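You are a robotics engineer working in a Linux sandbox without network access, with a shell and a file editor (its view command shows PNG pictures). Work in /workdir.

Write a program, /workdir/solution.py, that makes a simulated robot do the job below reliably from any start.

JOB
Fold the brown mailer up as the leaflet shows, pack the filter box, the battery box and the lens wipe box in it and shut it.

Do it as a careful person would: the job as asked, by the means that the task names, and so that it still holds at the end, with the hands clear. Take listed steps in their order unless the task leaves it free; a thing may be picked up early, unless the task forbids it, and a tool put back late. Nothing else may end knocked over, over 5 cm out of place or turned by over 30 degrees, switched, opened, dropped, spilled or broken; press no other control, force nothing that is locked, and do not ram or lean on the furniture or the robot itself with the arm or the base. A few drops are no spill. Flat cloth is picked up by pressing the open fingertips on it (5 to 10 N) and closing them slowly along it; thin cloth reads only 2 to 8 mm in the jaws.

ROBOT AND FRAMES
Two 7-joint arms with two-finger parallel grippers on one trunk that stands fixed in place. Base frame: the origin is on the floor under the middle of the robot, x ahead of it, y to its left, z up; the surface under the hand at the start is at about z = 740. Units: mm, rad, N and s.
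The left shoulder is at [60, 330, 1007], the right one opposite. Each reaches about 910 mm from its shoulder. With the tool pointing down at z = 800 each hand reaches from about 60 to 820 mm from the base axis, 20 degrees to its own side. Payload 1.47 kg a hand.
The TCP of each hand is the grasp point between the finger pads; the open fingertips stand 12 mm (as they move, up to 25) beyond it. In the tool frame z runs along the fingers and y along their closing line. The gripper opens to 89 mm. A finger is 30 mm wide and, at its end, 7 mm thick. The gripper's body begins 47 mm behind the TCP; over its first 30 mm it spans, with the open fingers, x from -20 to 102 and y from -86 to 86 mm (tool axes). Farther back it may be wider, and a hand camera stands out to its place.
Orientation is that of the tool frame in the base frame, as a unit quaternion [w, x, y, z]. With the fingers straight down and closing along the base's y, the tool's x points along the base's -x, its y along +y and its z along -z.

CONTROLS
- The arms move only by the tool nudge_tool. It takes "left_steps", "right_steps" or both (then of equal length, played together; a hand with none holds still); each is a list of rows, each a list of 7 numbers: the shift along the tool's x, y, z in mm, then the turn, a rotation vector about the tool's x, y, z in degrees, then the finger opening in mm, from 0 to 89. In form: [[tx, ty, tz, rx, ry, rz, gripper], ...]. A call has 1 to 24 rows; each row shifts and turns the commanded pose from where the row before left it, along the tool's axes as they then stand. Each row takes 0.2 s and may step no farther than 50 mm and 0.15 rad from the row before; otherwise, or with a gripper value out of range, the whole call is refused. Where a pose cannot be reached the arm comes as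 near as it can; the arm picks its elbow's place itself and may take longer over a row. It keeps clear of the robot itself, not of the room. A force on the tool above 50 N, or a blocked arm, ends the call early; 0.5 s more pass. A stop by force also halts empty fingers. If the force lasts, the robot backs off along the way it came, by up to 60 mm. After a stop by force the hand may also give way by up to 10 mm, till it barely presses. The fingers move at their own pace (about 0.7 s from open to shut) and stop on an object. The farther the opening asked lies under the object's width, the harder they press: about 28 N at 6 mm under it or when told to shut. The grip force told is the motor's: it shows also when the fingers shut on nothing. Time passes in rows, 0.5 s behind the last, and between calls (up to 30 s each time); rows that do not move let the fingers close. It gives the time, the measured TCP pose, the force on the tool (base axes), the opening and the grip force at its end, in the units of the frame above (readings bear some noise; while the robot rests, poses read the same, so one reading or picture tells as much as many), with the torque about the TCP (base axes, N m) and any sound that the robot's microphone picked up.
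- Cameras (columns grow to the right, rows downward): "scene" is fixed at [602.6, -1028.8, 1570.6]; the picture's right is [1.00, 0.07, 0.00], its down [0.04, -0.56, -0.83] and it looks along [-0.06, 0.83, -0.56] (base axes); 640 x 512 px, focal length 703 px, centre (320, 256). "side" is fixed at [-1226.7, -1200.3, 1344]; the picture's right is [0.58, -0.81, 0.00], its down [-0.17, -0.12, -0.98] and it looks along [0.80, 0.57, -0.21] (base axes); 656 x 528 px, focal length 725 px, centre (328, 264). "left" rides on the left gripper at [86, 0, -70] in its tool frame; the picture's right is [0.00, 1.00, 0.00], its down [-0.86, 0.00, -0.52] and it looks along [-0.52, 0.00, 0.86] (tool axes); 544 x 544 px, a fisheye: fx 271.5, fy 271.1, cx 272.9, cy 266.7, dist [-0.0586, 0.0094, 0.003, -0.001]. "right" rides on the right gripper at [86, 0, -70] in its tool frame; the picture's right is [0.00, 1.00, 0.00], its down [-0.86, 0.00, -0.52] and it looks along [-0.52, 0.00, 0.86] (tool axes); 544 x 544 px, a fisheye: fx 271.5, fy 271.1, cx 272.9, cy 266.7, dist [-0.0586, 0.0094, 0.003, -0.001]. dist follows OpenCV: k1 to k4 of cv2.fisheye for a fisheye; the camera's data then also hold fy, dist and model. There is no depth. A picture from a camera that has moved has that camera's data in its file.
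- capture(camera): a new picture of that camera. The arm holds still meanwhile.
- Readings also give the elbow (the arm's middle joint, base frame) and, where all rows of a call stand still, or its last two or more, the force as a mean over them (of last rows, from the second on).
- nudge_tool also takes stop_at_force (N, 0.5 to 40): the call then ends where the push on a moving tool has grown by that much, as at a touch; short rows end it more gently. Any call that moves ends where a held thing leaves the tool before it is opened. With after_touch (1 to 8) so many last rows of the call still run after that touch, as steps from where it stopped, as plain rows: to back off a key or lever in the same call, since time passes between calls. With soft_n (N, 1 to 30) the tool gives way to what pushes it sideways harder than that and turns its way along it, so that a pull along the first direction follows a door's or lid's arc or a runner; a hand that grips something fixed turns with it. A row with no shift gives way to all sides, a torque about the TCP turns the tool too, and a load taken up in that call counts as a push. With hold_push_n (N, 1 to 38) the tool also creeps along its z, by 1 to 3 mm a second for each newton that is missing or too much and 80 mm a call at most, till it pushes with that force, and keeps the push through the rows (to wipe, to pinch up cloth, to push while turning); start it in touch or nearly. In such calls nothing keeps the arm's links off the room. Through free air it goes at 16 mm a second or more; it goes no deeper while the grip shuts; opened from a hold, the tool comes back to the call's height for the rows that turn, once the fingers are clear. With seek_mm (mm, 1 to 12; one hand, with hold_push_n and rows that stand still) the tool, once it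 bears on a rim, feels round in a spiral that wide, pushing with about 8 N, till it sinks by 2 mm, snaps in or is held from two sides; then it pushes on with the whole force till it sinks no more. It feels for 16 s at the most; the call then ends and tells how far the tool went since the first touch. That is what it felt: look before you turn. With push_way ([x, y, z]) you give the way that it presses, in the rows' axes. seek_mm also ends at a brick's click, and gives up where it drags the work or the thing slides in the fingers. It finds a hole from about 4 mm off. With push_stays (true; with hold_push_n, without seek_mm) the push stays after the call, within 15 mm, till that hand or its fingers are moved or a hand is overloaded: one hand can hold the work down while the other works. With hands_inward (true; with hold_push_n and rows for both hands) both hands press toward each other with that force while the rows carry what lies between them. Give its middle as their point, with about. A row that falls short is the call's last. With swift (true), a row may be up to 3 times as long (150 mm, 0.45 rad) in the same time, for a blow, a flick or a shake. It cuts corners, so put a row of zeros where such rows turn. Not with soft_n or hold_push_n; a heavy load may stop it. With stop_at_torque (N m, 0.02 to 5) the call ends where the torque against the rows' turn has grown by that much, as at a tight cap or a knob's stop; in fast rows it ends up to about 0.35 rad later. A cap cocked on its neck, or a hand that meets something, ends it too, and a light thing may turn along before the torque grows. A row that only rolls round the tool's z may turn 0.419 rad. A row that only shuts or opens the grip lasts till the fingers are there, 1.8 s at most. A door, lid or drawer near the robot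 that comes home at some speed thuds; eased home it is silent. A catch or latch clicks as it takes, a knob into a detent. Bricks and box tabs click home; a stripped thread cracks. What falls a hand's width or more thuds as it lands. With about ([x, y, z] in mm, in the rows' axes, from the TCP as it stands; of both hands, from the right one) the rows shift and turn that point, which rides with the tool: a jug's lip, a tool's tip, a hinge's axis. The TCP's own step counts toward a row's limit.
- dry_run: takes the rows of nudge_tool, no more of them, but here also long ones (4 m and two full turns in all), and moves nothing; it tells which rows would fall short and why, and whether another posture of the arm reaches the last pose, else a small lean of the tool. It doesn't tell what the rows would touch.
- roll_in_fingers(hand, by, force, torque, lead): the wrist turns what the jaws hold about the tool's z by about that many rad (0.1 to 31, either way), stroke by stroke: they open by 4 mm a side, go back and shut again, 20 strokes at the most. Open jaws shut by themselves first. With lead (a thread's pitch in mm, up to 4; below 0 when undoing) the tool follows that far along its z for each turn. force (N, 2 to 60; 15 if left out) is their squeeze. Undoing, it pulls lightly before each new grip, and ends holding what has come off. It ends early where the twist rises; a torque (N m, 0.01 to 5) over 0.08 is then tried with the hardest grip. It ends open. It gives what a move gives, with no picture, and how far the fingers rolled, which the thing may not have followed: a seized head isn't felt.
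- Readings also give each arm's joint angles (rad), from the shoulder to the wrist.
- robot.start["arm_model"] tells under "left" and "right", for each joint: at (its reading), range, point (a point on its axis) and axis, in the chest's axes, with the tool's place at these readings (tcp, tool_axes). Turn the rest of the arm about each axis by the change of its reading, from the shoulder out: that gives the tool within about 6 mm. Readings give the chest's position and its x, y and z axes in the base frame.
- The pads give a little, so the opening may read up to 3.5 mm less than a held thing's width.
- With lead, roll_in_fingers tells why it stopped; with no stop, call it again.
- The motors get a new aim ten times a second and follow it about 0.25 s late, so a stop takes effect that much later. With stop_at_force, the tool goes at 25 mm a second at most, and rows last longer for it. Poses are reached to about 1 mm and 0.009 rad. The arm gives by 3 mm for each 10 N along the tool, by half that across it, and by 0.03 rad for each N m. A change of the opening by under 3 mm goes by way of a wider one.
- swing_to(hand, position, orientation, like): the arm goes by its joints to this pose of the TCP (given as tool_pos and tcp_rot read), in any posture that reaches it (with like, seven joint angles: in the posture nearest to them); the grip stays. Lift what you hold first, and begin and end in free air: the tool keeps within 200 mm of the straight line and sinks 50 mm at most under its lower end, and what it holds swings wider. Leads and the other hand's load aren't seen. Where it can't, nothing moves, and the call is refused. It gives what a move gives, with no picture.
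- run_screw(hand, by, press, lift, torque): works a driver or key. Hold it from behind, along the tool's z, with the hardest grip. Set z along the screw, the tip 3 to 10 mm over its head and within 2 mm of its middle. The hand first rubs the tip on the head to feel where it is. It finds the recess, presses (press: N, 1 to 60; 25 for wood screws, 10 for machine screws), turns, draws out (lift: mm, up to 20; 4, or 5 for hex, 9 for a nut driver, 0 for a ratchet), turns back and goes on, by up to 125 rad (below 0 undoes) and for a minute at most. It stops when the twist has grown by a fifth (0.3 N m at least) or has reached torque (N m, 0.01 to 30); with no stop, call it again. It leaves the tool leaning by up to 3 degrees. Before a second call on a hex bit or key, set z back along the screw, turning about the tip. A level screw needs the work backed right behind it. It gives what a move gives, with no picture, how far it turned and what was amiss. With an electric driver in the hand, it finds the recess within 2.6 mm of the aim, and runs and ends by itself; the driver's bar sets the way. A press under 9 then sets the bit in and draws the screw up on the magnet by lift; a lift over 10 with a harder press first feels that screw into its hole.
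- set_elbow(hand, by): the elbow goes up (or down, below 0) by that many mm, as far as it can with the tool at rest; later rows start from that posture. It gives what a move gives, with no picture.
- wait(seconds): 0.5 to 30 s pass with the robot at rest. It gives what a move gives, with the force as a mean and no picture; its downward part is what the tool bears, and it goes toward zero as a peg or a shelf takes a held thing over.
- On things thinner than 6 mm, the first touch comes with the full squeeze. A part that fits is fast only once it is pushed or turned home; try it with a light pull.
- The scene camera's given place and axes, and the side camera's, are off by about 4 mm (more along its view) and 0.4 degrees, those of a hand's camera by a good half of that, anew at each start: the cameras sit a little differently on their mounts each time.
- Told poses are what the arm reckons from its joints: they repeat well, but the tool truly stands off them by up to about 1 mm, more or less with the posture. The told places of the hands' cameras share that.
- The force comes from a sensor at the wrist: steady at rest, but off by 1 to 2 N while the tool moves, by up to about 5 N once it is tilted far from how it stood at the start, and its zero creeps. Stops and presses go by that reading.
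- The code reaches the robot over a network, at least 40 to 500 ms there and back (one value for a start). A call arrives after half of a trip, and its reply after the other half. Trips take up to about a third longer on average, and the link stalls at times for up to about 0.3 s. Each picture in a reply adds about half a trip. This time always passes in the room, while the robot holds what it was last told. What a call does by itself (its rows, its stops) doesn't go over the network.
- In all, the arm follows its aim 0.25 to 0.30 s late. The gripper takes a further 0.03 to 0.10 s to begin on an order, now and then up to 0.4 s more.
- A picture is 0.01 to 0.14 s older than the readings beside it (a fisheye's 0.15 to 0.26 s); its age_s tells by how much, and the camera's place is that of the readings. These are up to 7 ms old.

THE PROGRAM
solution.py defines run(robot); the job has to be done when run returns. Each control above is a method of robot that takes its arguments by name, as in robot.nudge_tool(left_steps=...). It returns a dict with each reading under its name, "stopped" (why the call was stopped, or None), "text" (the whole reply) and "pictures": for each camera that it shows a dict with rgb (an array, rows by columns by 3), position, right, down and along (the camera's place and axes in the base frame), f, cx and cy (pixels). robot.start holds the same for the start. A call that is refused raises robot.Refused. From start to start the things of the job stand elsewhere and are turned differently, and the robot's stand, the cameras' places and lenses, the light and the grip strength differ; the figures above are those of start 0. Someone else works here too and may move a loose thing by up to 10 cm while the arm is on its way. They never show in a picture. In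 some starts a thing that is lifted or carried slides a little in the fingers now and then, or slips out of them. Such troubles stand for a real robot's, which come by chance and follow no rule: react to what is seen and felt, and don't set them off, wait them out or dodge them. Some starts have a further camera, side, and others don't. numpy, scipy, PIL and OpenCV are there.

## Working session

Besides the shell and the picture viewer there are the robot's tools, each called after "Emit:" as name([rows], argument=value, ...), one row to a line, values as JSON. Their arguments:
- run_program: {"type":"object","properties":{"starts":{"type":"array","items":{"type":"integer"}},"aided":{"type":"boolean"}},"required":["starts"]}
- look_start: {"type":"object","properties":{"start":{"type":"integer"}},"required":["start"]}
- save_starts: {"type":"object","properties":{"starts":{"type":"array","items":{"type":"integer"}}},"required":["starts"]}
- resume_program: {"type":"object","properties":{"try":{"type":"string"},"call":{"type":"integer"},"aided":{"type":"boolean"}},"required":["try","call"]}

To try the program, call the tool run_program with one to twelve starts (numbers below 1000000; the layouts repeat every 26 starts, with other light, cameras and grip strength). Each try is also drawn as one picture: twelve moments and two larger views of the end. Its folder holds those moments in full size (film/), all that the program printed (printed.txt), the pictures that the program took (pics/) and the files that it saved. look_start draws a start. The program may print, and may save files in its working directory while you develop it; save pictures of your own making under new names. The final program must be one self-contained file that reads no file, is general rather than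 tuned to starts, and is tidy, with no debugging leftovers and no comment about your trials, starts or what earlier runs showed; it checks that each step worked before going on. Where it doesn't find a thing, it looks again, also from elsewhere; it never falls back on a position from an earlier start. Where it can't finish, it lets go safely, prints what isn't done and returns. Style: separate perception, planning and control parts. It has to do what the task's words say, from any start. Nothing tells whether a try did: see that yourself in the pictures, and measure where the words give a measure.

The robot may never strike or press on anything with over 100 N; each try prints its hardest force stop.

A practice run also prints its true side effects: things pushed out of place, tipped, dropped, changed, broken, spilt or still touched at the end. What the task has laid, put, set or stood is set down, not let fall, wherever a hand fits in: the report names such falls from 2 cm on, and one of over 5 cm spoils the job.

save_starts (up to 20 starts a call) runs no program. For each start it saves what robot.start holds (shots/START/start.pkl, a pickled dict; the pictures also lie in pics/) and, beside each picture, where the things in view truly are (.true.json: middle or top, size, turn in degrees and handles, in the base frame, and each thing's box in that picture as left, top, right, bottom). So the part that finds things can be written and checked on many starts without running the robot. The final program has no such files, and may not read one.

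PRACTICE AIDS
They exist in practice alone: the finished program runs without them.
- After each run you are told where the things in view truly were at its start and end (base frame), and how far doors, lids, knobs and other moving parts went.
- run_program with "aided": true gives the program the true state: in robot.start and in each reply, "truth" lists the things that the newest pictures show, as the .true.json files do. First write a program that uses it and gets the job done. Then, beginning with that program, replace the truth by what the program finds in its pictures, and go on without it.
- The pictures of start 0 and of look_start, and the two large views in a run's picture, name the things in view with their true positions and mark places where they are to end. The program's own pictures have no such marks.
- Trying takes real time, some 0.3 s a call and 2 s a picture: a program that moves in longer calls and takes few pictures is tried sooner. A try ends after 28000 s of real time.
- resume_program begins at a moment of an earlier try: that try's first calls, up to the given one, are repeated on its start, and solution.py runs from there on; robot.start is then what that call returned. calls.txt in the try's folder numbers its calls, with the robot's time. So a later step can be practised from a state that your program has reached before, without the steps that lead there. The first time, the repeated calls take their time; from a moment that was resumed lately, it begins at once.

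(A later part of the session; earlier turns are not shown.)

```bash
cd /workdir && cat solution.py | head -700
```

```text
"""Folds the brown mailer, packs the three small boxes in it and shuts it.

Parts: geometry and models, perception, planning, control, and the job itself.
Lengths are in mm, forces in N, angles in degrees (joint angles in rad).
"""
import contextlib
import copy
import math
import re
from collections import namedtuple

import cv2
import numpy as np
from scipy.spatial.transform import Rotation

# ---------------------------------------------------------------------------
# Geometry
# ---------------------------------------------------------------------------

HANDS = ("left", "right")
SIDE = {"left": -1.0, "right": 1.0}
END = {"front": -1.0, "back": 1.0}
OTHER = {"left": "right", "right": "left"}
X, Y, Z = np.eye(3)


class Trouble(Exception):
    """A step did not work and could not be put right."""


class OutOfReach(Trouble):
    """An arm could not follow its path."""


def vec(*values):
    return np.array(values, float)


def unit(v):
    return v / np.linalg.norm(v)


def sin(angle):
    return math.sin(math.radians(angle))


def cos(angle):
    return math.cos(math.radians(angle))


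def wrap(angle, period=360.0):
    return (angle + period / 2) % period - period / 2


def ramp(t, ts, values):
    return float(np.interp(t, ts, values))


def spin(axis, angle):
    """Rotation matrix about a unit axis."""
    x, y, z = axis
    k = np.array([[0, -z, y], [z, 0, -x], [-y, x, 0]])
    return np.eye(3) + sin(angle) * k + (1 - cos(angle)) * k @ k


def pose(position=(0, 0, 0), rotation=None):
    m = np.eye(4)
    m[:3, 3] = position
    if rotation is not None:
        m[:3, :3] = rotation
    return m


def about(point, axis, angle):
    """The motion that turns space about a line."""
    r = spin(axis, angle)
    return pose(np.asarray(point) - r @ point, r)


def inverse(m):
    return pose(-m[:3, :3].T @ m[:3, 3], m[:3, :3].T)


def carry(m, points):
    return np.asarray(points, float) @ m[:3, :3].T + m[:3, 3]


def rotvec(r):
    return Rotation.from_matrix(r).as_rotvec()


def blend(a, b, t):
    turn = Rotation.from_rotvec(t * rotvec(a[:3, :3].T @ b[:3, :3])).as_matrix()
    return pose(a[:3, 3] + t * (b[:3, 3] - a[:3, 3]), a[:3, :3] @ turn)


def apart(a, b):
    """Distance and angle between two poses."""
    return (float(np.linalg.norm(a[:3, 3] - b[:3, 3])),
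            math.degrees(np.linalg.norm(rotvec(a[:3, :3].T @ b[:3, :3]))))


def flat_pose(x, y, yaw, z):
    return pose((x, y, z), spin(Z, yaw))


def yaw_of(m):
    return math.degrees(math.atan2(m[1, 0], m[0, 0]))



# ---------------------------------------------------------------------------
# Models: the mailer, the gripper, the arm
# ---------------------------------------------------------------------------
# The mailer's frame lies on the table under the middle of its floor: x toward its
# right side wall, y toward its lid.

TABLE_TOP = 740.0
OPEN = 89.0
LEVER = 200.0  # weighs a turn in rad against a shift in mm
CARD = 3.0
MID = CARD / 2
FLOOR_X, FLOOR_Y = 98.3, 61.5
EAR_X, EAR_END = 95.0, 151.5
ROLL_X, INNER_X, INNER_END = 161.5, 168.3, 229.5
LID_Y, TUCK_Y, TUCK_END = 124.4, 244.2, 301.0
WING_X, WING_END = 87.0, 141.0
RIM = 66.2

Item = namedtuple("Item", "width length height")
ITEMS = {"battery box": Item(44.0, 64.0, 22.0), "lens wipe box": Item(48.0, 68.0, 18.0),
         "filter box": Item(54.0, 54.0, 17.0)}


def mirrored(points):
    return [(-x, y) for x, y in reversed(points)]


def build_panels():
    """name: (parent, point on the crease, its axis, outline when flat)."""
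    notch = [(11 * cos(a), -LID_Y + 11 * sin(a)) for a in (180, 135, 90, 45, 0)]
    tuck = [(83, TUCK_Y), (83, 283), (80.5, 292), (74, 298.5), (65, TUCK_END)]
    panels = {
        "floor": (None, None, None, [(-FLOOR_X, -FLOOR_Y), (FLOOR_X, -FLOOR_Y),
                                     (FLOOR_X, FLOOR_Y), (-FLOOR_X, FLOOR_Y)]),
        "front": ("floor", (0, -FLOOR_Y), -X, [(-EAR_X, -FLOOR_Y), (-EAR_X, -LID_Y), *notch,
                                               (EAR_X, -LID_Y), (EAR_X, -FLOOR_Y)]),
        "back": ("floor", (0, FLOOR_Y), X, [(-EAR_X, FLOOR_Y), (EAR_X, FLOOR_Y),
                                            (EAR_X, LID_Y), (-EAR_X, LID_Y)]),
        "lid": ("back", (0, LID_Y), X, [(-WING_X, LID_Y), (WING_X, LID_Y),
                                        (WING_X, TUCK_Y), (-WING_X, TUCK_Y)]),
        "tuck": ("lid", (0, TUCK_Y), X, tuck + mirrored(tuck)),
    }
    ear = [(EAR_X, 63.5), (148, 64), (EAR_END, 68), (EAR_END, 107), (127, 120), (EAR_X, 123)]
    wing = [(WING_X, 126), (100, 129), (112, 138), (124, 152), (WING_END, 180),
            (WING_END, 219), (WING_X, 237)]
    right = {
        "back ear": ("back", EAR_X, ear),
        "front ear": ("front", EAR_X, [(x, -y) for x, y in reversed(ear)]),
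        "wing": ("lid", WING_X, wing),
        "outer": ("floor", FLOOR_X, [(FLOOR_X, -62.5), (ROLL_X, -62.5), (ROLL_X, 62.5), (FLOOR_X, 62.5)]),
        "top": ("{} outer", ROLL_X, [(ROLL_X, -58.5), (INNER_X, -58.5), (INNER_X, 58.5), (ROLL_X, 58.5)]),
        "inner": ("{} top", INNER_X, [(INNER_X, -58.5), (INNER_END, -55.3), (INNER_END, 55.3), (INNER_X, 58.5)]),
    }
    for hand, s in SIDE.items():
        for name, (parent, x, outline) in right.items():
            panels[f"{hand} {name}"] = (parent.format(hand), (s * x, 0), -s * Y,
                                        outline if s > 0 else mirrored(outline))
    return panels


PANELS = build_panels()


def panel_pose(name, folds):
    """The motion that takes a panel from flat to where these crease angles put it."""
    parent, point, axis, _ = PANELS[name]
    if parent is None:
        return np.eye(4)
    return panel_pose(parent, folds) @ about(vec(*point, MID), axis, folds.get(name, 0.0))


def tip_reach(opening):
    """How far the fingertips stand beyond the TCP."""
    return math.sqrt(55.0 ** 2 - (opening / 2 - 9.0) ** 2) - 30.0


def finger_thickness(above_tip):
    return 7.0 + 0.42 * above_tip


class Arm:
    """Kinematics of one arm, in the base frame."""

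    def __init__(self, start, hand):
        model = start["arm_model"][hand]
        chest = pose(start["chest position"], np.array(start["chest axes"], float).T)
        self.zero = np.array(model["at"])
        self.low, self.high = np.array(model["range"]).T
        self.points = carry(chest, model["point"])
        self.axes = np.array([unit(chest[:3, :3] @ a) for a in model["axis"]])
        turn = Rotation.from_matrix(np.array(model["tool_axes"]).T).as_matrix()
        self.tool = chest @ pose(model["tcp"], turn)

    def forward(self, joints):
        """The tool's pose, the joints' places and their axes."""
        m, points, axes = np.eye(4), [], []
        for point, axis, turn in zip(self.points, self.axes, np.degrees(joints - self.zero)):
            points.append(m[:3, :3] @ point + m[:3, 3])
            axes.append(m[:3, :3] @ axis)
            m = m @ about(point, axis, turn)
        return m @ self.tool, np.array(points), np.array(axes)

    def reach(self, joints):
        """The tool's pose, the joints' places, and how the joints move the tool."""
        tool, points, axes = self.forward(joints)
        return tool, points, np.vstack([np.cross(axes, tool[:3, 3] - points).T, LEVER * axes.T])

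    def solve(self, goal, joints, rounds=40):
        """The nearest joint angles that reach a pose, and by how much they miss it."""
        joints = np.array(joints, float)
        for _ in range(rounds):
            tool, _, jac = self.reach(joints)
            miss = np.r_[goal[:3, 3] - tool[:3, 3], LEVER * rotvec(goal[:3, :3] @ tool[:3, :3].T)]
            if np.linalg.norm(miss) < 0.3:
                break
            step = jac.T @ np.linalg.solve(jac @ jac.T + 25 * np.eye(6), miss)
            joints = np.clip(joints + step * min(1.0, 0.4 / np.abs(step).max()), self.low, self.high)
        return joints, float(np.linalg.norm(miss))


# ---------------------------------------------------------------------------
# Perception
# ---------------------------------------------------------------------------

MAILER = "mailer"
# Weights of red, green and blue that bring a thing out against the table.
TINTS = {MAILER: (1.0, 0.0, -1.0), "lens wipe box": (1.0, -1.0, 0.0),
         "battery box": (-1.0, 0.0, 1.0), "filter box": (-1.0, 1.0, 0.0)}
CAMERA_PLAY = vec(2.5, 2.5, 4.0, 0.25, 0.25, 0.25)
GRAIN = 4.0
LEFT_LIMIT = 420.0


class Area(namedtuple("Area", "x0 x1 y0 y1")):
    """A level rectangle; its maps have a row for each x and a column for each y."""

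    def points(self, z=TABLE_TOP, step=GRAIN):
        x, y = np.meshgrid(np.arange(self.x0, self.x1, step), np.arange(self.y0, self.y1, step), indexing="ij")
        return np.dstack([x, y, np.full(x.shape, z)])

    def look_up(self, image, points):
        cells = np.round((points[..., :2] - (self.x0, self.y0)) / GRAIN).astype(int)
        cells = np.clip(cells, 0, np.array(image.shape) - 1)
        return image[cells[..., 0], cells[..., 1]]

    def drawn(self, outlines):
        """A map that is 1 inside these polygons."""
        image = np.zeros(self.points().shape[:2], np.float32)
        for outline in outlines:
            cells = (np.asarray(outline)[:, 1::-1] - (self.y0, self.x0)) / GRAIN
            cv2.fillPoly(image, [np.round(16 * cells).astype(np.int32)], 1.0, shift=4)
        return image


TABLE = Area(120.0, 1080.0, -720.0, 720.0)


class Lens:
    """Where a hand camera stands and how it draws."""

    def __init__(self, picture):
        self.place = np.array(picture["position"], float)
        self.axes = np.array([picture["right"], picture["down"], picture["along"]], float)
        self.focal = vec(picture["f"], picture.get("fy", picture["f"]))
        self.centre = vec(picture["cx"], picture["cy"])
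        self.bend = [*picture["dist"][::-1], 1.0] if picture.get("model") == "fisheye" else None

    def project(self, points, error):
        """Pixels of points, for a camera that sits askew by error (a shift in mm, a turn in degrees)."""
        seen = (points - self.place) @ self.axes.T
        seen = seen + error[:3] + np.cross(np.radians(error[3:]), seen)
        off_axis = np.hypot(seen[..., 0], seen[..., 1]) + 1e-9
        angle = np.minimum(np.arctan2(off_axis, seen[..., 2]), 1.5)
        radius = np.tan(angle) if self.bend is None else angle * np.polyval(self.bend, angle ** 2)
        return self.centre + self.focal * seen[..., :2] * (radius / off_axis)[..., None]


def sample(image, pixels):
    pixels = np.asarray(pixels, np.float32)
    return cv2.remap(image, pixels[..., 0], pixels[..., 1], cv2.INTER_LINEAR)


class View:
    """A picture from a hand with open fingers, its colours given as multiples of the table's."""

    def __init__(self, picture, error):
        self.lens, self.error = Lens(picture), error
        rgb = np.asarray(picture["rgb"], np.float32) + 2.0
        pixels = np.dstack(np.indices(rgb.shape[:2])[::-1])
        across, down = np.moveaxis((pixels - self.lens.centre) / self.lens.focal, 2, 0)
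        fingers = (down > 0.14) & (np.abs(across) > 0.27) | (down > 0.5)
        self.clear = ((np.hypot(across, down) < 1.02) & ~fingers).astype(np.float32)
        spots = self.project(Area(200, 950, -560, 460).points(step=10))
        colours = sample(rgb, spots)[sample(self.clear, spots) > 0.99]
        self.rgb = rgb / np.median(colours[colours[:, 2] >= np.percentile(colours[:, 2], 65)], axis=0)

    def project(self, points):
        return self.lens.project(points, self.error)

    def past(self, parts):
        """The view without what these parts hide."""
        view = copy.copy(self)
        view.clear = self.clear * (1 - cv2.dilate(silhouette(self, parts), np.ones((3, 3), np.uint8)))
        return view

    def tint(self, thing):
        return cv2.GaussianBlur(self.rgb @ np.float32(TINTS[thing]), (0, 0), 0.7)

    def mask(self, thing):
        """The pixels that have a thing's colour."""
        rgb = cv2.GaussianBlur(self.rgb, (0, 0), 0.9)
        red, green, blue = np.moveaxis(np.log(rgb), 2, 0)
        found = {MAILER: (red - blue > 0.25) & (green - blue > 0.4 * (red - blue)) & (red > green),
                 "lens wipe box": (red - green > 0.45) & (green - blue < 0.3 * (red - blue)),
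                 "battery box": (blue - red > 0.4) & (blue > green),
                 "filter box": (green - red > 0.25) & (green > blue)}[thing]
        return (found & (rgb.max(axis=2) > 0.2)).astype(np.float32)


def top_view(views, layer, z=TABLE_TOP):
    """A layer of the views laid on a level plane, and where any of them sees that plane."""
    points, total, weight = TABLE.points(z), 0.0, 0.0
    for view in views:
        pixels = view.project(points)
        nearness = (300 / np.linalg.norm(points - view.lens.place, axis=2)) ** 6 * (sample(view.clear, pixels) > 0.99)
        total, weight = total + nearness * sample(layer(view), pixels), weight + nearness
    return (total / (weight + 1e-12)).astype(np.float32), weight > 0


class Prism:
    """A flat part: its faces, and points along its edges with the ways that those run."""

    def __init__(self, outline, height, spacing):
        def line(a, b):
            return np.linspace(a, b, max(2, round(np.linalg.norm(b - a) / spacing) + 1))
        corners = [vec(*corner, 0) for corner in outline]
        low = [line(a, b) for a, b in zip(corners, corners[1:] + corners[:1])]
        high = [edge + height * Z for edge in low]
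        posts = [line(corner, corner + height * Z) for corner in corners] if height > spacing else []
        self.faces = [np.vstack(low), np.vstack(high)] + [np.vstack([a, b[::-1]]) for a, b in zip(low, high)]
        self.points = np.vstack([(edge[1:] + edge[:-1]) / 2 for edge in low + high + posts])
        self.ways = np.vstack([[unit(edge[1] - edge[0])] * (len(edge) - 1) for edge in low + high + posts])


PANEL_PRISMS = {name: Prism(panel[3], CARD, 6.0) for name, panel in PANELS.items()}


def rectangle(width, length):
    return [(-width / 2, -length / 2), (width / 2, -length / 2), (width / 2, length / 2), (-width / 2, length / 2)]


def mailer_parts(frame, folds):
    return [(prism, frame @ panel_pose(name, folds)) for name, prism in PANEL_PRISMS.items()]


def silhouette(view, parts, zoom=1):
    """An image that is 1 where a view would show these parts (prism, pose)."""
    image = np.zeros(zoom * np.array(view.clear.shape), np.float32)
    for prism, place in parts:
        pixels = (view.project(carry(place, np.vstack(prism.faces))) + 0.5) * zoom - 0.5
        for face in np.split(np.round(16 * pixels).astype(np.int32), np.cumsum([len(f) for f in prism.faces[:-1]])):
            cv2.fillPoly(image, [face], 1.0, shift=4)
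    return image


Edges = namedtuple("Edges", "part point normal found sought")


def find_edges(view, tint, parts, reach):
    """Looks across the parts' outline, this many pixels either way, for where their tint ends."""
    zoom = 3
    cover = silhouette(view, parts, zoom)
    part = np.concatenate([[i] * len(prism.points) for i, (prism, _) in enumerate(parts)])
< truncated lines 385-407 >
...nt[good], normal[good], (pixels + normal * offset[:, None])[good], int(outline.sum()))


Fit = namedtuple("Fit", "values share count")


def fit_outline(views, thing, build, guess, spread, reaches=(18, 11, 6, 4, 4), calibrate=False):
    """Adjusts the values that build(values) makes a thing's parts of, until its outline meets the pictures.

    The outline is sought within each of the reaches in turn. With calibrate, the errors of the views' cameras
    are adjusted as well. The fit's share tells how much of the outline was then found in its place."""
    errors = list({id(view.error): view.error for view in views}.values()) if calibrate else []
    prior = np.concatenate([guess, [0.0], *[np.zeros(6)] * len(errors)])
    spreads = np.concatenate([spread, [0.5], *[CAMERA_PLAY] * len(errors)])
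    state = np.concatenate([guess, [0.0], *errors])
    tints, count = [view.tint(thing) for view in views], len(guess)

    def misses(state, found):
        for k, error in enumerate(errors):
            error[:] = state[count + 1 + 6 * k:][:6]
        places = np.array([place for _, place in build(state[:count])])
        gaps = []
        for view, edges in zip(views, found):
            points = np.einsum("nij,nj->ni", places[edges.part, :3, :3], edges.point) + places[edges.part, :3, 3]
            gaps.append(np.sum((view.project(points) - edges.found) * edges.normal, axis=1) + state[count])
        return np.concatenate(gaps)
    for reach in reaches:
        parts = build(state[:count])
        scales = [view.lens.focal[0] / np.linalg.norm(parts[0][1][:3, 3] - view.lens.place) for view in views]
        found = [find_edges(view, tint, parts, max(2, round(reach * scale)))
                 for view, tint, scale in zip(views, tints, scales)]
        for _ in range(4):
            gaps = misses(state, found)
            slopes = np.column_stack([(misses(state + 0.01 * k, found) - gaps) / 0.01 for k in np.eye(len(state))])
            trust = 1 / (1 + (gaps / max(0.5, 0.25 * reach * max(scales))) ** 2)
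            state = state - np.linalg.solve(slopes.T @ (trust[:, None] * slopes) + np.diag(spreads ** -2.0),
                                            slopes.T @ (trust * gaps) + (state - prior) / spreads ** 2)
    met = int(np.sum(np.abs(misses(state, found)) < 1.5))
    return Fit(state[:count], met / max(1, sum(edges.sought for edges in found)), met)


def on_table(x, y, yaw):
    return flat_pose(x, y, yaw, TABLE_TOP)


def fit_mailer(views, frame, folds, loose=(), **options):
    """The mailer's frame and folds near the given ones, and the fit. Only the loose creases are measured."""
    def read(values):
        return on_table(*values[:3]), {**folds, **dict(zip(loose, values[3:]))}
    guess = [*frame[:2, 3], yaw_of(frame), *(folds.get(name, 0.0) for name in loose)]
    fit = fit_outline(views, MAILER, lambda values: mailer_parts(*read(values)), guess,
                      [30, 30, 15] + [8] * len(loose), **options)
    return (*read(fit.values), fit)


def mismatch(views, masks, parts):
    return sum(float(np.sum(view.clear * np.abs(silhouette(view, parts) - mask))) for view, mask in zip(views, masks))


def shift_search(views, masks, frame, folds):
    """The frame near this one in which the mailer best covers what is brown."""
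    points = np.vstack([carry(place, prism.points[::7]) for prism, place in mailer_parts(np.eye(4), folds)])
    frames = [frame @ flat_pose(x, y, turn, 0) for x in range(-135, 136, 15) for y in range(-135, 136, 15)
              for turn in range(-32, 33, 8)]
    placed = np.array([carry(m, points) for m in frames])
    scores = sum(sample(view.clear * (2 * mask - 1), view.project(placed)).sum(axis=1)
                 for view, mask in zip(views, masks))
    likely = [frames[i] for i in np.argsort(-scores)[:30]]
    return min(likely, key=lambda m: mismatch(views, masks, mailer_parts(m, folds)))


def measure_mailer(views, frame, before, expected):
    """The mailer's frame and folds after a step that was to bring some creases to the expected angles. Or None."""
    masks = [view.mask(MAILER) for view in views]
    for moved in (False, True):
        folds = {**before, **expected}
        guess = shift_search(views, masks, frame, folds) if moved else frame
        guess, folds, fit = fit_mailer(views, guess, folds, list(folds))
        for names in [list(expected)] + [[name] for name in expected]:
            options = [{**folds, **{name: done * folds[name] + (1 - done) * before.get(name, 0.0) for name in names}}
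                       for done in (1.0, 0.5, 0.0)]
            costs = [mismatch(views, masks, mailer_parts(guess, option)) for option in options]
            if min(costs) < costs[0] - 120:
                guess, folds, fit = fit_mailer(views, guess, options[int(np.argmin(costs))], list(folds))
        if fit.share > 0.8 and fit.count > 100:
            return guess, folds
    return None


def find_blank(views):
    """The frame of the flat blank, or None. Fitting its outline also tells how the cameras sit."""
    brown, seen = top_view(views, lambda view: view.mask(MAILER))
    patch, best = Area(-328, 329, -328, 329), (-math.inf,)
    for turn in range(0, 360, 4):
        inside = patch.drawn([carry(on_table(0, 0, turn), prism.faces[0]) for prism in PANEL_PRISMS.values()])
        pattern = 2 * inside - cv2.dilate(inside, np.ones((7, 7), np.uint8))
        score = cv2.filter2D((2 * brown - 1) * seen, -1, pattern, borderType=cv2.BORDER_CONSTANT)
        row, column = np.unravel_index(np.argmax(score), score.shape)
        best = max(best, (float(score[row, column]), TABLE.x0 + GRAIN * row, TABLE.y0 + GRAIN * column, turn))
    frame, _, fit = fit_mailer(views, on_table(*best[1:]), {}, calibrate=True)
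    return frame if fit.share > 0.6 and fit.count > 150 else None


Lying = namedtuple("Lying", "frame size share")


def in_full_view(view, parts):
    shape = silhouette(view, parts) > 0
    return shape.any() and view.clear[shape].mean() > 0.97


def colour_patch(views, name, z):
    """The points of a level plane where the largest patch of an item's colour shows, or None."""
    colour, _ = top_view(views, lambda view: view.mask(name), z)
    amount = cv2.boxFilter(colour, -1, (19, 19), normalize=False) * GRAIN ** 2
    points = TABLE.points()[..., :2]
    densest = points[amount >= 0.95 * amount.max()].mean(axis=0)
    spots = points[(colour > 0.4) & (np.linalg.norm(points - densest, axis=2) < 62)]
    return spots if amount.max() >= 300 and len(spots) >= 10 else None


def find_item(views, name, floor=TABLE_TOP, wholly=True):
    """How an item lies on a level at that height, or None. It may lie on any of its faces."""
    flat, best = ITEMS[name], None
    spots = colour_patch(views, name, floor + 0.7 * flat.height)
    if spots is None:
        return None
    middle, _, turn = cv2.minAreaRect(np.float32(spots))
    for size in (flat, Item(flat.height, flat.length, flat.width), Item(flat.height, flat.width, flat.length)):
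        prism = Prism(rectangle(size.width, size.length), size.height, 3.0)

        def build(values):
            return [(prism, flat_pose(*values, floor))]
        for more in (0, 90, 45, 135):
            fit = fit_outline(views, name, build, [*middle, turn + more], [30, 30, 30], (14, 9, 5, 3, 2))
            share = fit.share - 0.15 * (size != flat)
            if best is None or share > best.share:
                if not wholly or any(in_full_view(view, build(fit.values)) for view in views):
                    best = Lying(flat_pose(*fit.values, floor), size, share)
            if more and best and best.share > 0.7:
                return best
    return best if best and best.share > 0.5 else None


Room = namedtuple("Room", "edge within leaflet")


def distances(mask):
    """How far each cell of a map is from the nearest one that is set."""
    return GRAIN * cv2.distanceTransform((mask < 0.5).astype(np.uint8), cv2.DIST_L2, 5)


def straight_edges(colour, usable):
    """The rows of a map along which its colour changes from one row to the next."""
    change = np.linalg.norm(np.roll(colour, 1, axis=0) - np.roll(colour, -1, axis=0), axis=2)
    line = vec(*(np.median(row[use]) if use.sum() > 35 else 0.0 for row, use in zip(change, usable)))
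    return np.flatnonzero((line > 0.1) & (line >= np.roll(line, 1)) & (line >= np.roll(line, -1)))


def find_room(views, blank, items):
    """The table's front edge, and maps of how far a place is within the table and from the leaflet. Or None."""
    (red, seen), (green, _), (blue, _) = (top_view(views, lambda view: np.log(view.rgb[..., k])) for k in range(3))
    colour = cv2.GaussianBlur(np.dstack([green, 3 * (red - blue), 3 * (red - green)]), (0, 0), 1.0)
    x, y, _ = np.moveaxis(TABLE.points(), 2, 0)
    from_blank = distances(TABLE.drawn([carry(blank, prism.faces[0]) for prism in PANEL_PRISMS.values()]))
    from_items = np.min([np.hypot(x - item.frame[0, 3], y - item.frame[1, 3]) for item in items], axis=0)
    usable = (from_blank > 16) & (from_items > 70) & (distances(~seen) > 12)
    before_all = x < min(blank[0, 3], *(item.frame[0, 3] for item in items))
    fronts = x[straight_edges(colour, usable & before_all & (y > -450) & (y < 300)), 0]
    if not len(fronts):
        return None
    edge = float(fronts.max())
    ends = y[0, straight_edges(colour.transpose(1, 0, 2), (usable & (x > edge + 20) & (y < -440)).T)]
    brown = top_view(views, lambda view: view.mask(MAILER))[0] * ((from_blank > 12) & (x > edge + 300) & (y > -150))
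    drawings = cv2.morphologyEx((brown > 0.5).astype(np.uint8), cv2.MORPH_OPEN, np.ones((3, 3), np.uint8)) > 0
    leaflet = np.zeros(seen.shape, np.float32)
    if drawings.any():
        spots = np.column_stack([x[drawings], y[drawings]])
        with_all_behind = np.vstack([spots, spots + (400, 0), spots + (0, 400)])
        leaflet = TABLE.drawn([cv2.convexHull(np.float32(with_all_behind))[:, 0]])
    table = seen & (x > edge) & (y > ends.max(initial=TABLE.y0)) & (y < LEFT_LIMIT)
    return Room(edge, distances(~table), np.minimum(distances(leaflet), 1000.0) - 30.0)


# ---------------------------------------------------------------------------
# Planning
# ---------------------------------------------------------------------------
# A path is a list of (tool pose, opening). Paths for the mailer are in the mailer's frame.

CRUISE = 330.0
ELBOW_LIMIT, WRIST_LIMIT = 345.0, 385.0
ELBOW_HEIGHT, WRIST_HEIGHT = TABLE_TOP + 360, TABLE_TOP + 100
NIMBLE = 60.0
# Strains up to which an arm works at ease, and at all.
EASY, BEARABLE = 3.5, 6.0


def tool_pose(tip, back, camera, opening=0.0):
    """The tool with the middle between its fingertips at tip and its body toward back."""
    z = -unit(back)
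    x = unit(camera - z * (camera @ z))
    return pose(tip - z * tip_reach(opening), np.column_stack([x, np.cross(z, x), z]))


def shifted(m, shift):
    return pose(m[:3, 3] + shift, m[:3, :3])


def resting(m):
    """The pose raised until the corners of the shut fingertips are as high as their middle was."""
    return shifted(m, (15 * abs(m[2, 0]) + 5 * abs(m[2, 1])) * Z)


def drawn_back(m, distance):
    return shifted(m, -distance * m[:3, 2])


def upright(m, height):
    """The pose over this one at that height, with the tool pointing down."""
    axis = np.cross(m[:3, 2], -Z)
    lean = math.degrees(math.atan2(np.linalg.norm(axis), -m[2, 2]))
    turn = spin(unit(axis), lean) if lean > 1e-3 else np.eye(3)
    return pose((m[0, 3], m[1, 3], height), turn @ m[:3, :3])


def overhead(arm, m):
    """The pose from which a hand goes down to this one: high up, upright and well within reach."""
    away = (m[:3, 3] - arm.points[0]) * (1, 1, 0)
    return upright(shifted(m, -max(0.0, 1 - 620 / np.linalg.norm(away)) * away), TABLE_TOP + CRUISE)


def steps_along(poses, step=60.0, turn=15.0):
    """Poses at about even steps through these ones."""
    dense = [poses[0]]
    for goal in poses[1:]:
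        begin = dense[-1]
        distance, angle = apart(begin, goal)
        count = round(max(distance / step, angle / turn))
        dense += [blend(begin, goal, i / count) for i in range(1, count + 1)]
    return dense


def toward_wall(tool, links):
    """How far an arm with its tool and its joints at these places comes too near to the wall on the left."""
    return max(0.0, links[2:4, 1].max() - ELBOW_LIMIT, links[4:, 1].max() - max(WRIST_LIMIT, tool[1, 3] + 10))


def strain(arm, joints, poses, enough=math.inf):
    """How badly an arm that starts at these joint angles would follow the poses."""
    worst = 0.0
    for goal in poses:
        after, miss = arm.solve(goal, joints, 12)
        margin = np.minimum(after - arm.low, arm.high - after).min()
        tool, links, jac = arm.reach(after)
        worst = max(worst, miss + 10 * max(0.0, 0.3 - margin) + 0.05 * toward_wall(tool, links)
                    + 0.02 * max(0.0, ELBOW_HEIGHT - links[3, 2]) + 0.1 * max(0.0, WRIST_HEIGHT - links[4, 2])
                    + 4 * max(0.0, np.abs(after - joints).max() - 0.4)
                    + 0.08 * max(0.0, NIMBLE - np.linalg.svd(jac, compute_uv=False)[-1])
                    + 0.2 * abs(after[2]) + 0.2 * max(0.0, abs(after[4]) - 1.5))
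        if worst >= enough:
            break
        joints = after
    return worst


def swing_strain(arm, begin, end):
    """How badly an arm would swing from some joint angles to others. One that dips is taken by a detour."""
    tools, links, _ = zip(*(arm.forward(joints) for joints in np.linspace(begin, end, 7)))
    heights, nearness = [tool[2, 3] for tool in tools], list(map(toward_wall, tools, links))
    return (0.03 * (max(nearness) - nearness[0])
            + 0.005 * max(0.0, min(heights[0], heights[-1]) - 40 - min(heights)))


def best_posture(arm, now, poses):
    """Joint angles at the first pose that are easily got to from now and suit the rest, and their strain."""
    poses, tried, best, cost = steps_along(poses), [], None, math.inf
    away = poses[0][:3, 3] - arm.points[0]
    shoulders = ((0.5, 0.0), (0.5, -0.5), (0.5, 0.5), (0.5, -1.0), (0.5, 1.0), (-0.5, 0.7), (-0.5, -0.7))
    seeds = [[math.atan2(away[1], away[0]) - twist, lean, twist, 1.9, *wrist, roll] for lean, twist in shoulders
             for wrist in ((0.0, 1.3), (1.5, -0.8), (-1.5, -0.8)) for roll in (-2.0, 0.0, 2.0)]
    for seed in [now] + seeds:
        joints, miss = arm.solve(poses[0], seed, 25)
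        if miss < 1.0 and all(np.abs(joints - known).max() > 0.15 for known in tried):
            tried.append(joints)
            effort = swing_strain(arm, now, joints)
            effort += strain(arm, joints, poses, cost - effort)
            if effort < cost:
                best, cost = joints, effort
    return best, cost


def lookout(hand, x, middle, out, outward):
    """A hand upright over the table, this far to its side of the middle, looking outward or inward."""
    side = -SIDE[hand] * Y
```

Emit:
run_program(starts=[200,201,202,203,204,205,206,207,208,209,210,211])

```text
start 200: the program ran to its end; ended at 1109 s after 452 calls; force stops 0; side effects: none; picture: runs/092_start200/film.png
truly, at the start (base frame, mm): brown mailer middle [549.0, 68.0, 741.0], turned -100.0 degrees; filter box middle [512.0, 386.0, 748.0], turned -87.0 degrees; brown mailer inside top [553.0, 67.0, 743.0], turned -100.0 degrees; battery box middle [501.0, -334.0, 751.0], turned -26.0 degrees; lens wipe box middle [750.0, -156.0, 749.0], turned 161.0 degrees; brown mailer right inner wall middle [516.0, -128.0, 741.0], turned to 0.0 degrees (shut 90.0, open 0.0); brown mailer left front ear middle [480.0, 204.0, 741.0], turned to -0.0 degrees (shut 90.0, open 0.0); brown mailer right wall top middle [522.0, -95.0, 741.0], turned to 0.0 degrees (shut 90.0, open 0.0); brown mailer right front ear middle [438.0, -37.0, 741.0], turned to -0.0 degrees (shut 90.0, open 0.0); brown mailer front wall middle [458.0, 84.0, 741.0], turned to 0.0 degrees (shut 90.0, open 0.0); brown mailer right outer wall middle [528.0, -60.0, 741.0], turned to 0.0 degrees (shut 90.0, open 0.0); brown mailer left outer wall middle [571.0, 196.0, 741.0], turned to 0.0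 degrees (shut 90.0, open 0.0); brown mailer left wall top middle [577.0, 230.0, 741.0], turned to 0.0 degrees (shut 90.0, open 0.0); brown mailer left inner wall middle [583.0, 264.0, 741.0], turned to 0.0 degrees (shut 90.0, open 0.0); brown mailer right back ear middle [619.0, -68.0, 741.0], turned to 0.0 degrees (shut 90.0, open 0.0); brown mailer left back ear middle [660.0, 173.0, 741.0], turned to 0.0 degrees (shut 90.0, open 0.0)
truly, at the end (base frame, mm): brown mailer middle [508.0, -25.0, 741.0], turned -88.0 degrees; brown mailer inside top [512.0, -24.0, 743.0], turned -88.0 degrees; lens wipe box middle [528.0, -76.0, 752.0], turned -87.0 degrees; brown mailer left wall top middle [505.0, 70.0, 805.0], turned to 89.0 degrees (shut 90.0, open 0.0); brown mailer right wall top middle [512.0, -120.0, 805.0], turned to 84.1 degrees (shut 90.0, open 0.0); brown mailer left front ear middle [470.0, 69.0, 772.0], turned to 89.5 degrees (shut 90.0, open 0.0); brown mailer right front ear middle [477.0, -121.0, 772.0], turned to 89.5 degrees (shut 90.0, open 0.0); brown mailer left lid wing middle [505.0, 63.0, 780.0], turned to 87.9 degrees (shut 90.0, open 0.0); brown mailer right lid wing middle [512.0, -112.0, 780.0], turned to 88.7 degrees (shut 90.0, open 0.0); brown mailer lid middle [509.0, -25.0, 804.0], turned to 89.9 degrees (shut 90.0, open 0.0); brown mailer left outer wall middle [504.0, 74.0, 773.0], turned to 89.6 degrees (shut 90.0, open 0.0); brown mailer left inner wall middle [505.0, 67.0, 774.0], turned to 91.4 degrees (shut 90.0, open 0.0); brown mailer right inner wall middle [512.0, -116.0, 774.0], turned to 95.5 degrees (shut 90.0, open 0.0); brown mailer right outer wall middle [512.0, -123.0, 773.0], turned to 89.6 degrees (shut 90.0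, open 0.0); brown mailer tuck flap middle [450.0, -27.0, 775.0], turned to 89.7 degrees (shut 90.0, open 0.0); brown mailer front wall middle [446.0, -27.0, 773.0], turned to 88.7 degrees (shut 90.0, open 0.0)
truly, parts that move: brown mailer right inner wall turns from 90 (shut) to 0 (open) degrees: 0 at the start, 0 to 139.5 on the way, 95.5 at the end; brown mailer left front ear turns from 90 (shut) to 0 (open) degrees: -0 at the start, -1.8 to 152.8 on the way, 89.5 at the end; brown mailer right wall top turns from 90 (shut) to 0 (open) degrees: 0 at the start, -2 to 86.7 on the way, 84.1 at the end; brown mailer right front ear turns from 90 (shut) to 0 (open) degrees: -0 at the start, -0.4 to 156.1 on the way, 89.5 at the end; brown mailer front wall turns from 90 (shut) to 0 (open) degrees: 0 at the start, -0.1 to 135.7 on the way, 88.7 at the end; brown mailer right outer wall turns from 90 (shut) to 0 (open) degrees: 0 at the start, -0.1 to 90.5 on the way, 89.6 at the end; brown mailer left outer wall turns from 90 (shut) to 0 (open) degrees: 0 at the start, 0 to 90.5 on the way, 89.6 at the end; brown mailer left wall top turns from 90 (shut) to 0 (open) degrees: 0 at the start, -3 to 90.6 on the way, 89 at the end
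The mailer is folded, packed and shut.

start 201: the program ran to its end; ended at 1140 s after 465 calls; force stops 0; side effects: none; picture: runs/092_start201/film.png
truly, at the start (base frame, mm): brown mailer middle [456.0, 15.0, 741.0], turned -124.0 degrees; filter box middle [387.0, 400.0, 748.0], turned 101.0 degrees; brown mailer inside top [459.0, 13.0, 743.0], turned -124.0 degrees; battery box middle [572.0, -343.0, 751.0], turned -65.0 degrees; lens wipe box middle [349.0, -296.0, 749.0], turned 134.0 degrees; brown mailer left front ear middle [449.0, 168.0, 741.0], turned to -0.0 degrees (shut 90.0, open 0.0); brown mailer left wall top middle [548.0, 152.0, 741.0], turned to 0.0 degrees (shut 90.0, open 0.0); brown mailer left outer wall middle [529.0, 123.0, 741.0], turned to 0.0 degrees (shut 90.0, open 0.0); brown mailer left inner wall middle [568.0, 180.0, 741.0], turned to 0.0 degrees (shut 90.0, open 0.0); brown mailer front wall middle [379.0, 67.0, 741.0], turned to 0.0 degrees (shut 90.0, open 0.0); brown mailer left back ear middle [601.0, 65.0, 741.0], turned to 0.0 degrees (shut 90.0, open 0.0); leaflet middle [725.0, 323.0, 873.0], turned -83.0 degrees; brown mailer back wall middle [533.0, -37.0, 741.0], turned to -0.0 degrees (shut 90.0, open 0.0); brown mailer right front ear middle [312.0, -35.0, 741.0], turned to -0.0 degrees (shut 90.0, open 0.0); brown mailer left lid wing middle [672.0, 3.0, 741.0], turned to 0.0 degrees (shut 90.0, open 0.0); brown mailer right back ear middle [464.0, -138.0, 741.0], turned to 0.0 degrees (shut 90.0, open 0.0)
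truly, at the end (base frame, mm): brown mailer middle [492.0, -93.0, 741.0], turned -88.0 degrees; filter box middle [469.0, -90.0, 751.0], turned 3.0 degrees; brown mailer inside top [496.0, -92.0, 743.0], turned -88.0 degrees; battery box middle [505.0, -33.0, 754.0], turned -88.0 degrees; lens wipe box middle [505.0, -145.0, 752.0], turned -88.0 degrees; brown mailer left wall top middle [488.0, 2.0, 805.0], turned to 87.4 degrees (shut 90.0, open 0.0); brown mailer right wall top middle [496.0, -188.0, 805.0], turned to 89.9 degrees (shut 90.0, open 0.0); brown mailer left front ear middle [453.0, 1.0, 773.0], turned to 89.5 degrees (shut 90.0, open 0.0); brown mailer right front ear middle [461.0, -189.0, 773.0], turned to 89.5 degrees (shut 90.0, open 0.0); brown mailer left lid wing middle [491.0, -5.0, 781.0], turned to 87.9 degrees (shut 90.0, open 0.0); brown mailer right lid wing middle [499.0, -180.0, 781.0], turned to 88.2 degrees (shut 90.0, open 0.0); brown mailer lid middle [496.0, -92.0, 804.0], turned to 92.1 degrees (shut 90.0, open 0.0); brown mailer left outer wall middle [488.0, 6.0, 773.0], turned to 89.6 degrees (shut 90.0, open 0.0); brown mailer left inner wall middle [488.0, -1.0, 774.0], turned to 93.0 degrees (shut 90.0, open 0.0); brown mailer right outer wall middle [496.0, -191.0, 773.0], turned to 89.6 degrees (shut 90.0, open 0.0); brown mailer right inner wall middle [496.0, -184.0, 774.0], turned to 90.2 degrees (shut 90.0, open 0.0)
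truly, parts that move: brown mailer left front ear turns from 90 (shut) to 0 (open) degrees: -0 at the start, -2.2 to 154.9 on the way, 89.5 at the end; brown mailer left wall top turns from 90 (shut) to 0 (open) degrees: 0 at the start, -2.6 to 89.3 on the way, 87.4 at the end; brown mailer left outer wall turns from 90 (shut) to 0 (open) degrees: 0 at the start, -0.1 to 90.5 on the way, 89.6 at the end; brown mailer left inner wall turns from 90 (shut) to 0 (open) degrees: 0 at the start, 0 to 140.1 on the way, 93 at the end; brown mailer front wall turns from 90 (shut) to 0 (open) degrees: 0 at the start, 0 to 136.1 on the way, 88.1 at the end; brown mailer left back ear turns from 90 (shut) to 0 (open) degrees: 0 at the start, -1.3 to 153.2 on the way, 89.5 at the end; brown mailer back wall turns from 90 (shut) to 0 (open) degrees: -0 at the start, -0.1 to 136.2 on the way, 88 at the end; brown mailer right front ear turns from 90 (shut) to 0 (open) degrees: -0 at the start, -0.5 to 157.4 on the way, 89.5 at the end
Trying again: the lens wipe box is not where it was.
The mailer is folded, packed and shut.

start 202: the program ran to its end; ended at 1184 s after 472 calls; force stops 0; side effects: none; picture: runs/092_start202/film.png
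truly, at the start (base frame, mm): brown mailer middle [582.0, 33.0, 741.0], turned 40.0 degrees; filter box middle [534.0, 376.0, 748.0], turned -154.0 degrees; brown mailer inside top [579.0, 36.0, 743.0], turned 40.0 degrees; battery box middle [524.0, -203.0, 751.0], turned 120.0 degrees; lens wipe box middle [677.0, -242.0, 749.0], turned 81.0 degrees; brown mailer lid middle [464.0, 175.0, 741.0], turned to -0.0 degrees (shut 90.0, open 0.0); brown mailer right lid wing middle [549.0, 246.0, 741.0], turned to 0.0 degrees (shut 90.0, open 0.0); brown mailer tuck flap middle [408.0, 243.0, 741.0], turned to -0.0 degrees (shut 90.0, open 0.0); brown mailer back wall middle [523.0, 105.0, 741.0], turned to -0.0 degrees (shut 90.0, open 0.0); brown mailer right back ear middle [618.0, 182.0, 741.0], turned to 0.0 degrees (shut 90.0, open 0.0); brown mailer left lid wing middle [379.0, 106.0, 741.0], turned to 0.0 degrees (shut 90.0, open 0.0); brown mailer left inner wall middle [429.0, -94.0, 741.0], turned to 0.0 degrees (shut 90.0, open 0.0); brown mailer left wall top middle [455.0, -72.0, 741.0], turned to 0.0 degrees (shut 90.0, open 0.0); brown mailer left front ear middle [546.0, -116.0, 741.0], turned to -0.0 degrees (shut 90.0, open 0.0); brown mailer left back ear middle [429.0, 26.0, 741.0], turned to 0.0 degrees (shut 90.0, open 0.0); brown mailer left outer wall middle [482.0, -50.0, 741.0], turned to 0.0 degrees (shut 90.0, open 0.0)
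truly, at the end (base frame, mm): brown mailer middle [505.0, -31.0, 741.0], turned -84.0 degrees; filter box middle [489.0, -30.0, 751.0], turned -173.0 degrees; brown mailer inside top [509.0, -30.0, 743.0], turned -84.0 degrees; battery box middle [519.0, 29.0, 754.0], turned -85.0 degrees; lens wipe box middle [528.0, -82.0, 752.0], turned 98.0 degrees; brown mailer left wall top middle [495.0, 64.0, 805.0], turned to 88.9 degrees (shut 90.0, open 0.0); brown mailer right wall top middle [516.0, -125.0, 805.0], turned to 86.3 degrees (shut 90.0, open 0.0); brown mailer left front ear middle [460.0, 60.0, 773.0], turned to 89.5 degrees (shut 90.0, open 0.0); brown mailer left lid wing middle [496.0, 56.0, 780.0], turned to 87.9 degrees (shut 90.0, open 0.0); brown mailer right front ear middle [481.0, -129.0, 773.0], turned to 89.5 degrees (shut 90.0, open 0.0); brown mailer left outer wall middle [494.0, 67.0, 773.0], turned to 89.6 degrees (shut 90.0, open 0.0); brown mailer left inner wall middle [495.0, 60.0, 774.0], turned to 91.5 degrees (shut 90.0, open 0.0); brown mailer lid middle [506.0, -31.0, 804.0], turned to 90.2 degrees (shut 90.0, open 0.0); brown mailer right lid wing middle [516.0, -118.0, 780.0], turned to 88.0 degrees (shut 90.0, open 0.0); brown mailer right inner wall middle [516.0, -122.0, 774.0], turned to 94.0 degrees (shut 90.0, open 0.0); brown mailer right outer wall middle [516.0, -129.0, 773.0], turned to 89.6 degrees (shut 90.0, open 0.0)
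truly, parts that move: brown mailer lid turns from 90 (shut) to 0 (open) degrees: -0 at the start, -2.4 to 90.2 on the way, 90.2 at the end; brown mailer right lid wing turns from 90 (shut) to 0 (open) degrees: 0 at the start, -1.4 to 89 on the way, 88 at the end; brown mailer tuck flap turns from 90 (shut) to 0 (open) degrees: -0 at the start, -0 to 107.3 on the way, 89.2 at the end; brown mailer back wall turns from 90 (shut) to 0 (open) degrees: -0 at the start, -0.1 to 136.1 on the way, 90.4 at the end; brown mailer right back ear turns from 90 (shut) to 0 (open) degrees: 0 at the start, -0.7 to 152 on the way, 89.6 at the end; brown mailer left lid wing turns from 90 (shut) to 0 (open) degrees: 0 at the start, 0 to 88.8 on the way, 87.9 at the end; brown mailer left inner wall turns from 90 (shut) to 0 (open) degrees: 0 at the start, 0 to 141 on the way, 91.5 at the end; brown mailer left wall top turns from 90 (shut) to 0 (open) degrees: 0 at the start, -2.6 to 91.1 on the way, 88.9 at the end
The mailer is folded, packed and shut.

start 203: the program ran to its end; ended at 1340 s after 490 calls; force stops 0; side effects: none; picture: runs/092_start203/film.png
truly, at the start (base frame, mm): brown mailer middle [411.0, 175.0, 741.0], turned -131.0 degrees; filter box middle [457.0, 471.0, 748.0], turned -65.0 degrees; brown mailer inside top [414.0, 172.0, 743.0], turned -131.0 degrees; battery box middle [601.0, -195.0, 751.0], turned -2.0 degrees; lens wipe box middle [341.0, -225.0, 749.0], turned -31.0 degrees; brown mailer left outer wall middle [495.0, 274.0, 741.0], turned to 0.0 degrees (shut 90.0, open 0.0); brown mailer left front ear middle [421.0, 328.0, 741.0], turned to -0.0 degrees (shut 90.0, open 0.0); brown mailer left wall top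 middle [518.0, 300.0, 741.0], turned to 0.0 degrees (shut 90.0, open 0.0); brown mailer left inner wall middle [540.0, 327.0, 741.0], turned to 0.0 degrees (shut 90.0, open 0.0); brown mailer front wall middle [340.0, 235.0, 741.0], turned to 0.0 degrees (shut 90.0, open 0.0); brown mailer left back ear middle [560.0, 209.0, 741.0], turned to 0.0 degrees (shut 90.0, open 0.0); brown mailer right lid wing middle [480.0, -29.0, 741.0], turned to 0.0 degrees (shut 90.0, open 0.0); brown mailer back wall middle [482.0, 115.0, 741.0], turned to -0.0 degrees (shut 90.0, open 0.0); brown mailer right back ear middle [401.0, 22.0, 741.0], turned to 0.0 degrees (shut 90.0, open 0.0); brown mailer tuck flap middle [618.0, -2.0, 741.0], turned to -0.0 degrees (shut 90.0, open 0.0); brown mailer lid middle [551.0, 55.0, 741.0], turned to -0.0 degrees (shut 90.0, open 0.0)
truly, at the end (base frame, mm): brown mailer middle [492.0, -26.0, 741.0], turned -89.0 degrees; filter box middle [478.0, -24.0, 751.0], turned -179.0 degrees; brown mailer inside top [496.0, -26.0, 743.0], turned -89.0 degrees; battery box middle [511.0, 32.0, 754.0], turned 91.0 degrees; lens wipe box middle [509.0, -78.0, 752.0], turned 91.0 degrees; brown mailer left wall top middle [491.0, 69.0, 804.0], turned to 90.9 degrees (shut 90.0, open 0.0); brown mailer right wall top middle [493.0, -121.0, 805.0], turned to 90.2 degrees (shut 90.0, open 0.0); brown mailer left front ear middle [457.0, 69.0, 772.0], turned to 89.5 degrees (shut 90.0, open 0.0); brown mailer right front ear middle [459.0, -122.0, 772.0], turned to 89.5 degrees (shut 90.0, open 0.0); brown mailer left lid wing middle [492.0, 62.0, 781.0], turned to 87.9 degrees (shut 90.0, open 0.0); brown mailer right lid wing middle [494.0, -114.0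, 781.0], turned to 88.0 degrees (shut 90.0, open 0.0); brown mailer lid middle [494.0, -26.0, 804.0], turned to 90.1 degrees (shut 90.0, open 0.0); brown mailer left outer wall middle [491.0, 72.0, 773.0], turned to 89.6 degrees (shut 90.0, open 0.0); brown mailer left inner wall middle [491.0, 66.0, 773.0], turned to 89.5 degrees (shut 90.0, open 0.0); brown mailer right outer wall middle [493.0, -125.0, 773.0], turned to 89.6 degrees (shut 90.0, open 0.0); brown mailer right inner wall middle [493.0, -118.0, 773.0], turned to 90.1 degrees (shut 90.0, open 0.0)
truly, parts that move: brown mailer left outer wall turns from 90 (shut) to 0 (open) degrees: 0 at the start, -0.4 to 90.5 on the way, 89.6 at the end; brown mailer left front ear turns from 90 (shut) to 0 (open) degrees: -0 at the start, -2.5 to 153.1 on the way, 89.5 at the end; brown mailer left wall top turns from 90 (shut) to 0 (open) degrees: 0 at the start, -2.7 to 92.9 on the way, 90.9 at the end; brown mailer left inner wall turns from 90 (shut) to 0 (open) degrees: 0 at the start, 0 to 140.5 on the way, 89.5 at the end; brown mailer front wall turns from 90 (shut) to 0 (open) degrees: 0 at the start, 0 to 136.4 on the way, 88.9 at the end; brown mailer left back ear turns from 90 (shut) to 0 (open) degrees: 0 at the start, -2 to 152.6 on the way, 89.5 at the end; brown mailer right lid wing turns from 90 (shut) to 0 (open) degrees: 0 at the start, -3.1 to 88.9 on the way, 88 at the end; brown mailer back wall turns from 90 (shut) to 0 (open) degrees: -0 at the start, -0 to 135.8 on the way, 90.2 at the end
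Trying again: a move was stopped: stopped in row 10 (right hand): the held thing left the tool; the commanded pose is now the measured one.
Trying again: the right hand did not get hold of the ear.
The mailer is folded, packed and shut.

start 204: the program ran to its end; ended at 1138 s after 461 calls; force stops 0; side effects: none; picture: runs/092_start204/film.png
truly, at the start (base frame, mm): brown mailer middle [568.0, -14.0, 741.0], turned -82.0 degrees; filter box middle [486.0, 288.0, 748.0], turned 83.0 degrees; brown mailer inside top [572.0, -14.0, 743.0], turned -82.0 degrees; battery box middle [477.0, -259.0, 751.0], turned -82.0 degrees; lens wipe box middle [731.0, -308.0, 749.0], turned 173.0 degrees; brown mailer left front ear middle [459.0, 93.0, 741.0], turned to -0.0 degrees (shut 90.0, open 0.0); brown mailer left wall top middle [544.0, 149.0, 741.0], turned to 0.0 degrees (shut 90.0, open 0.0); brown mailer left outer wall middle [549.0, 114.0, 741.0], turned to 0.0 degrees (shut 90.0, open 0.0); brown mailer left inner wall middle [539.0, 183.0, 741.0], turned to 0.0 degrees (shut 90.0, open 0.0); brown mailer front wall middle [476.0, -28.0, 741.0], turned to 0.0 degrees (shut 90.0, open 0.0); brown mailer left back ear middle [641.0, 120.0, 741.0], turned to 0.0 degrees (shut 90.0, open 0.0); brown mailer back wall middle [660.0, -1.0, 741.0], turned to -0.0 degrees (shut 90.0, open 0.0); brown mailer right front ear middle [495.0, -149.0, 741.0], turned to -0.0 degrees (shut 90.0, open 0.0); brown mailer left lid wing middle [735.0, 122.0, 741.0], turned to 0.0 degrees (shut 90.0, open 0.0); brown mailer right inner wall middle [597.0, -211.0, 741.0], turned to 0.0 degrees (shut 90.0, open 0.0); brown mailer right wall top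 middle [592.0, -177.0, 741.0], turned to 0.0 degrees (shut 90.0, open 0.0)
truly, at the end (base frame, mm): brown mailer middle [511.0, -34.0, 741.0], turned -87.0 degrees; filter box middle [491.0, -32.0, 751.0], turned 93.0 degrees; battery box middle [526.0, 26.0, 754.0], turned 92.0 degrees; lens wipe box middle [527.0, -86.0, 752.0], turned 94.0 degrees; brown mailer left wall top middle [505.0, 61.0, 805.0], turned to 88.4 degrees (shut 90.0, open 0.0); brown mailer right wall top middle [516.0, -129.0, 805.0], turned to 88.4 degrees (shut 90.0, open 0.0); brown mailer left lid wing middle [507.0, 54.0, 780.0], turned to 87.9 degrees (shut 90.0, open 0.0); brown mailer right front ear middle [482.0, -131.0, 771.0], turned to 89.6 degrees (shut 90.0, open 0.0); brown mailer right lid wing middle [517.0, -121.0, 780.0], turned to 88.2 degrees (shut 90.0, open 0.0); brown mailer lid middle [512.0, -34.0, 804.0], turned to 90.9 degrees (shut 90.0, open 0.0); brown mailer left outer wall middle [505.0, 64.0, 773.0], turned to 89.6 degrees (shut 90.0, open 0.0); brown mailer left inner wall middle [505.0, 58.0, 774.0], turned to 92.0 degrees (shut 90.0, open 0.0); brown mailer right outer wall middle [516.0, -132.0, 773.0], turned to 89.6 degrees (shut 90.0, open 0.0); brown mailer right inner wall middle [516.0, -126.0, 774.0], turned to 91.7 degrees (shut 90.0, open 0.0); brown mailer tuck flap middle [453.0, -37.0, 775.0], turned to 88.7 degrees (shut 90.0, open 0.0); brown mailer front wall middle [450.0, -37.0, 773.0], turned to 90.6 degrees (shut 90.0, open 0.0)
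truly, parts that move: brown mailer left front ear turns from 90 (shut) to 0 (open) degrees: -0 at the start, -2 to 156.6 on the way, 89.6 at the end; brown mailer left wall top turns from 90 (shut) to 0 (open) degrees: 0 at the start, -2.7 to 90.6 on the way, 88.4 at the end; brown mailer left outer wall turns from 90 (shut) to 0 (open) degrees: 0 at the start, -0.1 to 90.6 on the way, 89.6 at the end; brown mailer left inner wall turns from 90 (shut) to 0 (open) degrees: 0 at the start, 0 to 141.2 on the way, 92 at the end; brown mailer front wall turns from 90 (shut) to 0 (open) degrees: 0 at the start, 0 to 136 on the way, 90.6 at the end; brown mailer left back ear turns from 90 (shut) to 0 (open) degrees: 0 at the start, -1.3 to 155.6 on the way, 89.5 at the end; brown mailer back wall turns from 90 (shut) to 0 (open) degrees: -0 at the start, -0.1 to 136.1 on the way, 89.8 at the end; brown mailer right front ear turns from 90 (shut) to 0 (open) degrees: -0 at the start, -0.6 to 155.7 on the way, 89.6 at the end
The mailer is folded, packed and shut.

start 205: the program ran to its end; ended at 1283 s after 443 calls; force stops 0; side effects: none; picture: runs/092_start205/film.png
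truly, at the start (base frame, mm): brown mailer middle [501.0, 43.0, 741.0], turned -127.0 degrees; filter box middle [488.0, 381.0, 748.0], turned -36.0 degrees; brown mailer inside top [504.0, 41.0, 743.0], turned -127.0 degrees; battery box middle [493.0, -202.0, 751.0], turned -70.0 degrees; lens wipe box middle [404.0, -224.0, 749.0], turned 161.0 degrees; brown mailer front wall middle [428.0, 100.0, 741.0], turned to 0.0 degrees (shut 90.0, open 0.0); brown mailer left front ear middle [503.0, 196.0, 741.0], turned to -0.0 degrees (shut 90.0, open 0.0); brown mailer right inner wall middle [380.0, -115.0, 741.0], turned to 0.0 degrees (shut 90.0, open 0.0); brown mailer right wall top middle [401.0, -88.0, 741.0], turned to 0.0 degrees (shut 90.0, open 0.0); brown mailer right outer wall middle [422.0, -60.0, 741.0], turned to 0.0 degrees (shut 90.0, open 0.0); brown mailer left outer wall middle [580.0, 146.0, 741.0], turned to 0.0 degrees (shut 90.0, open 0.0); brown mailer right back ear middle [499.0, -110.0, 741.0], turned to 0.0 degrees (shut 90.0, open 0.0); brown mailer right front ear middle [354.0, 2.0, 741.0], turned to -0.0 degrees (shut 90.0, open 0.0); brown mailer left wall top middle [601.0, 174.0, 741.0], turned to 0.0 degrees (shut 90.0, open 0.0); brown mailer left inner wall middle [622.0, 201.0, 741.0], turned to 0.0 degrees (shut 90.0, open 0.0); brown mailer back wall middle [575.0, -13.0, 741.0], turned to -0.0 degrees (shut 90.0, open 0.0)
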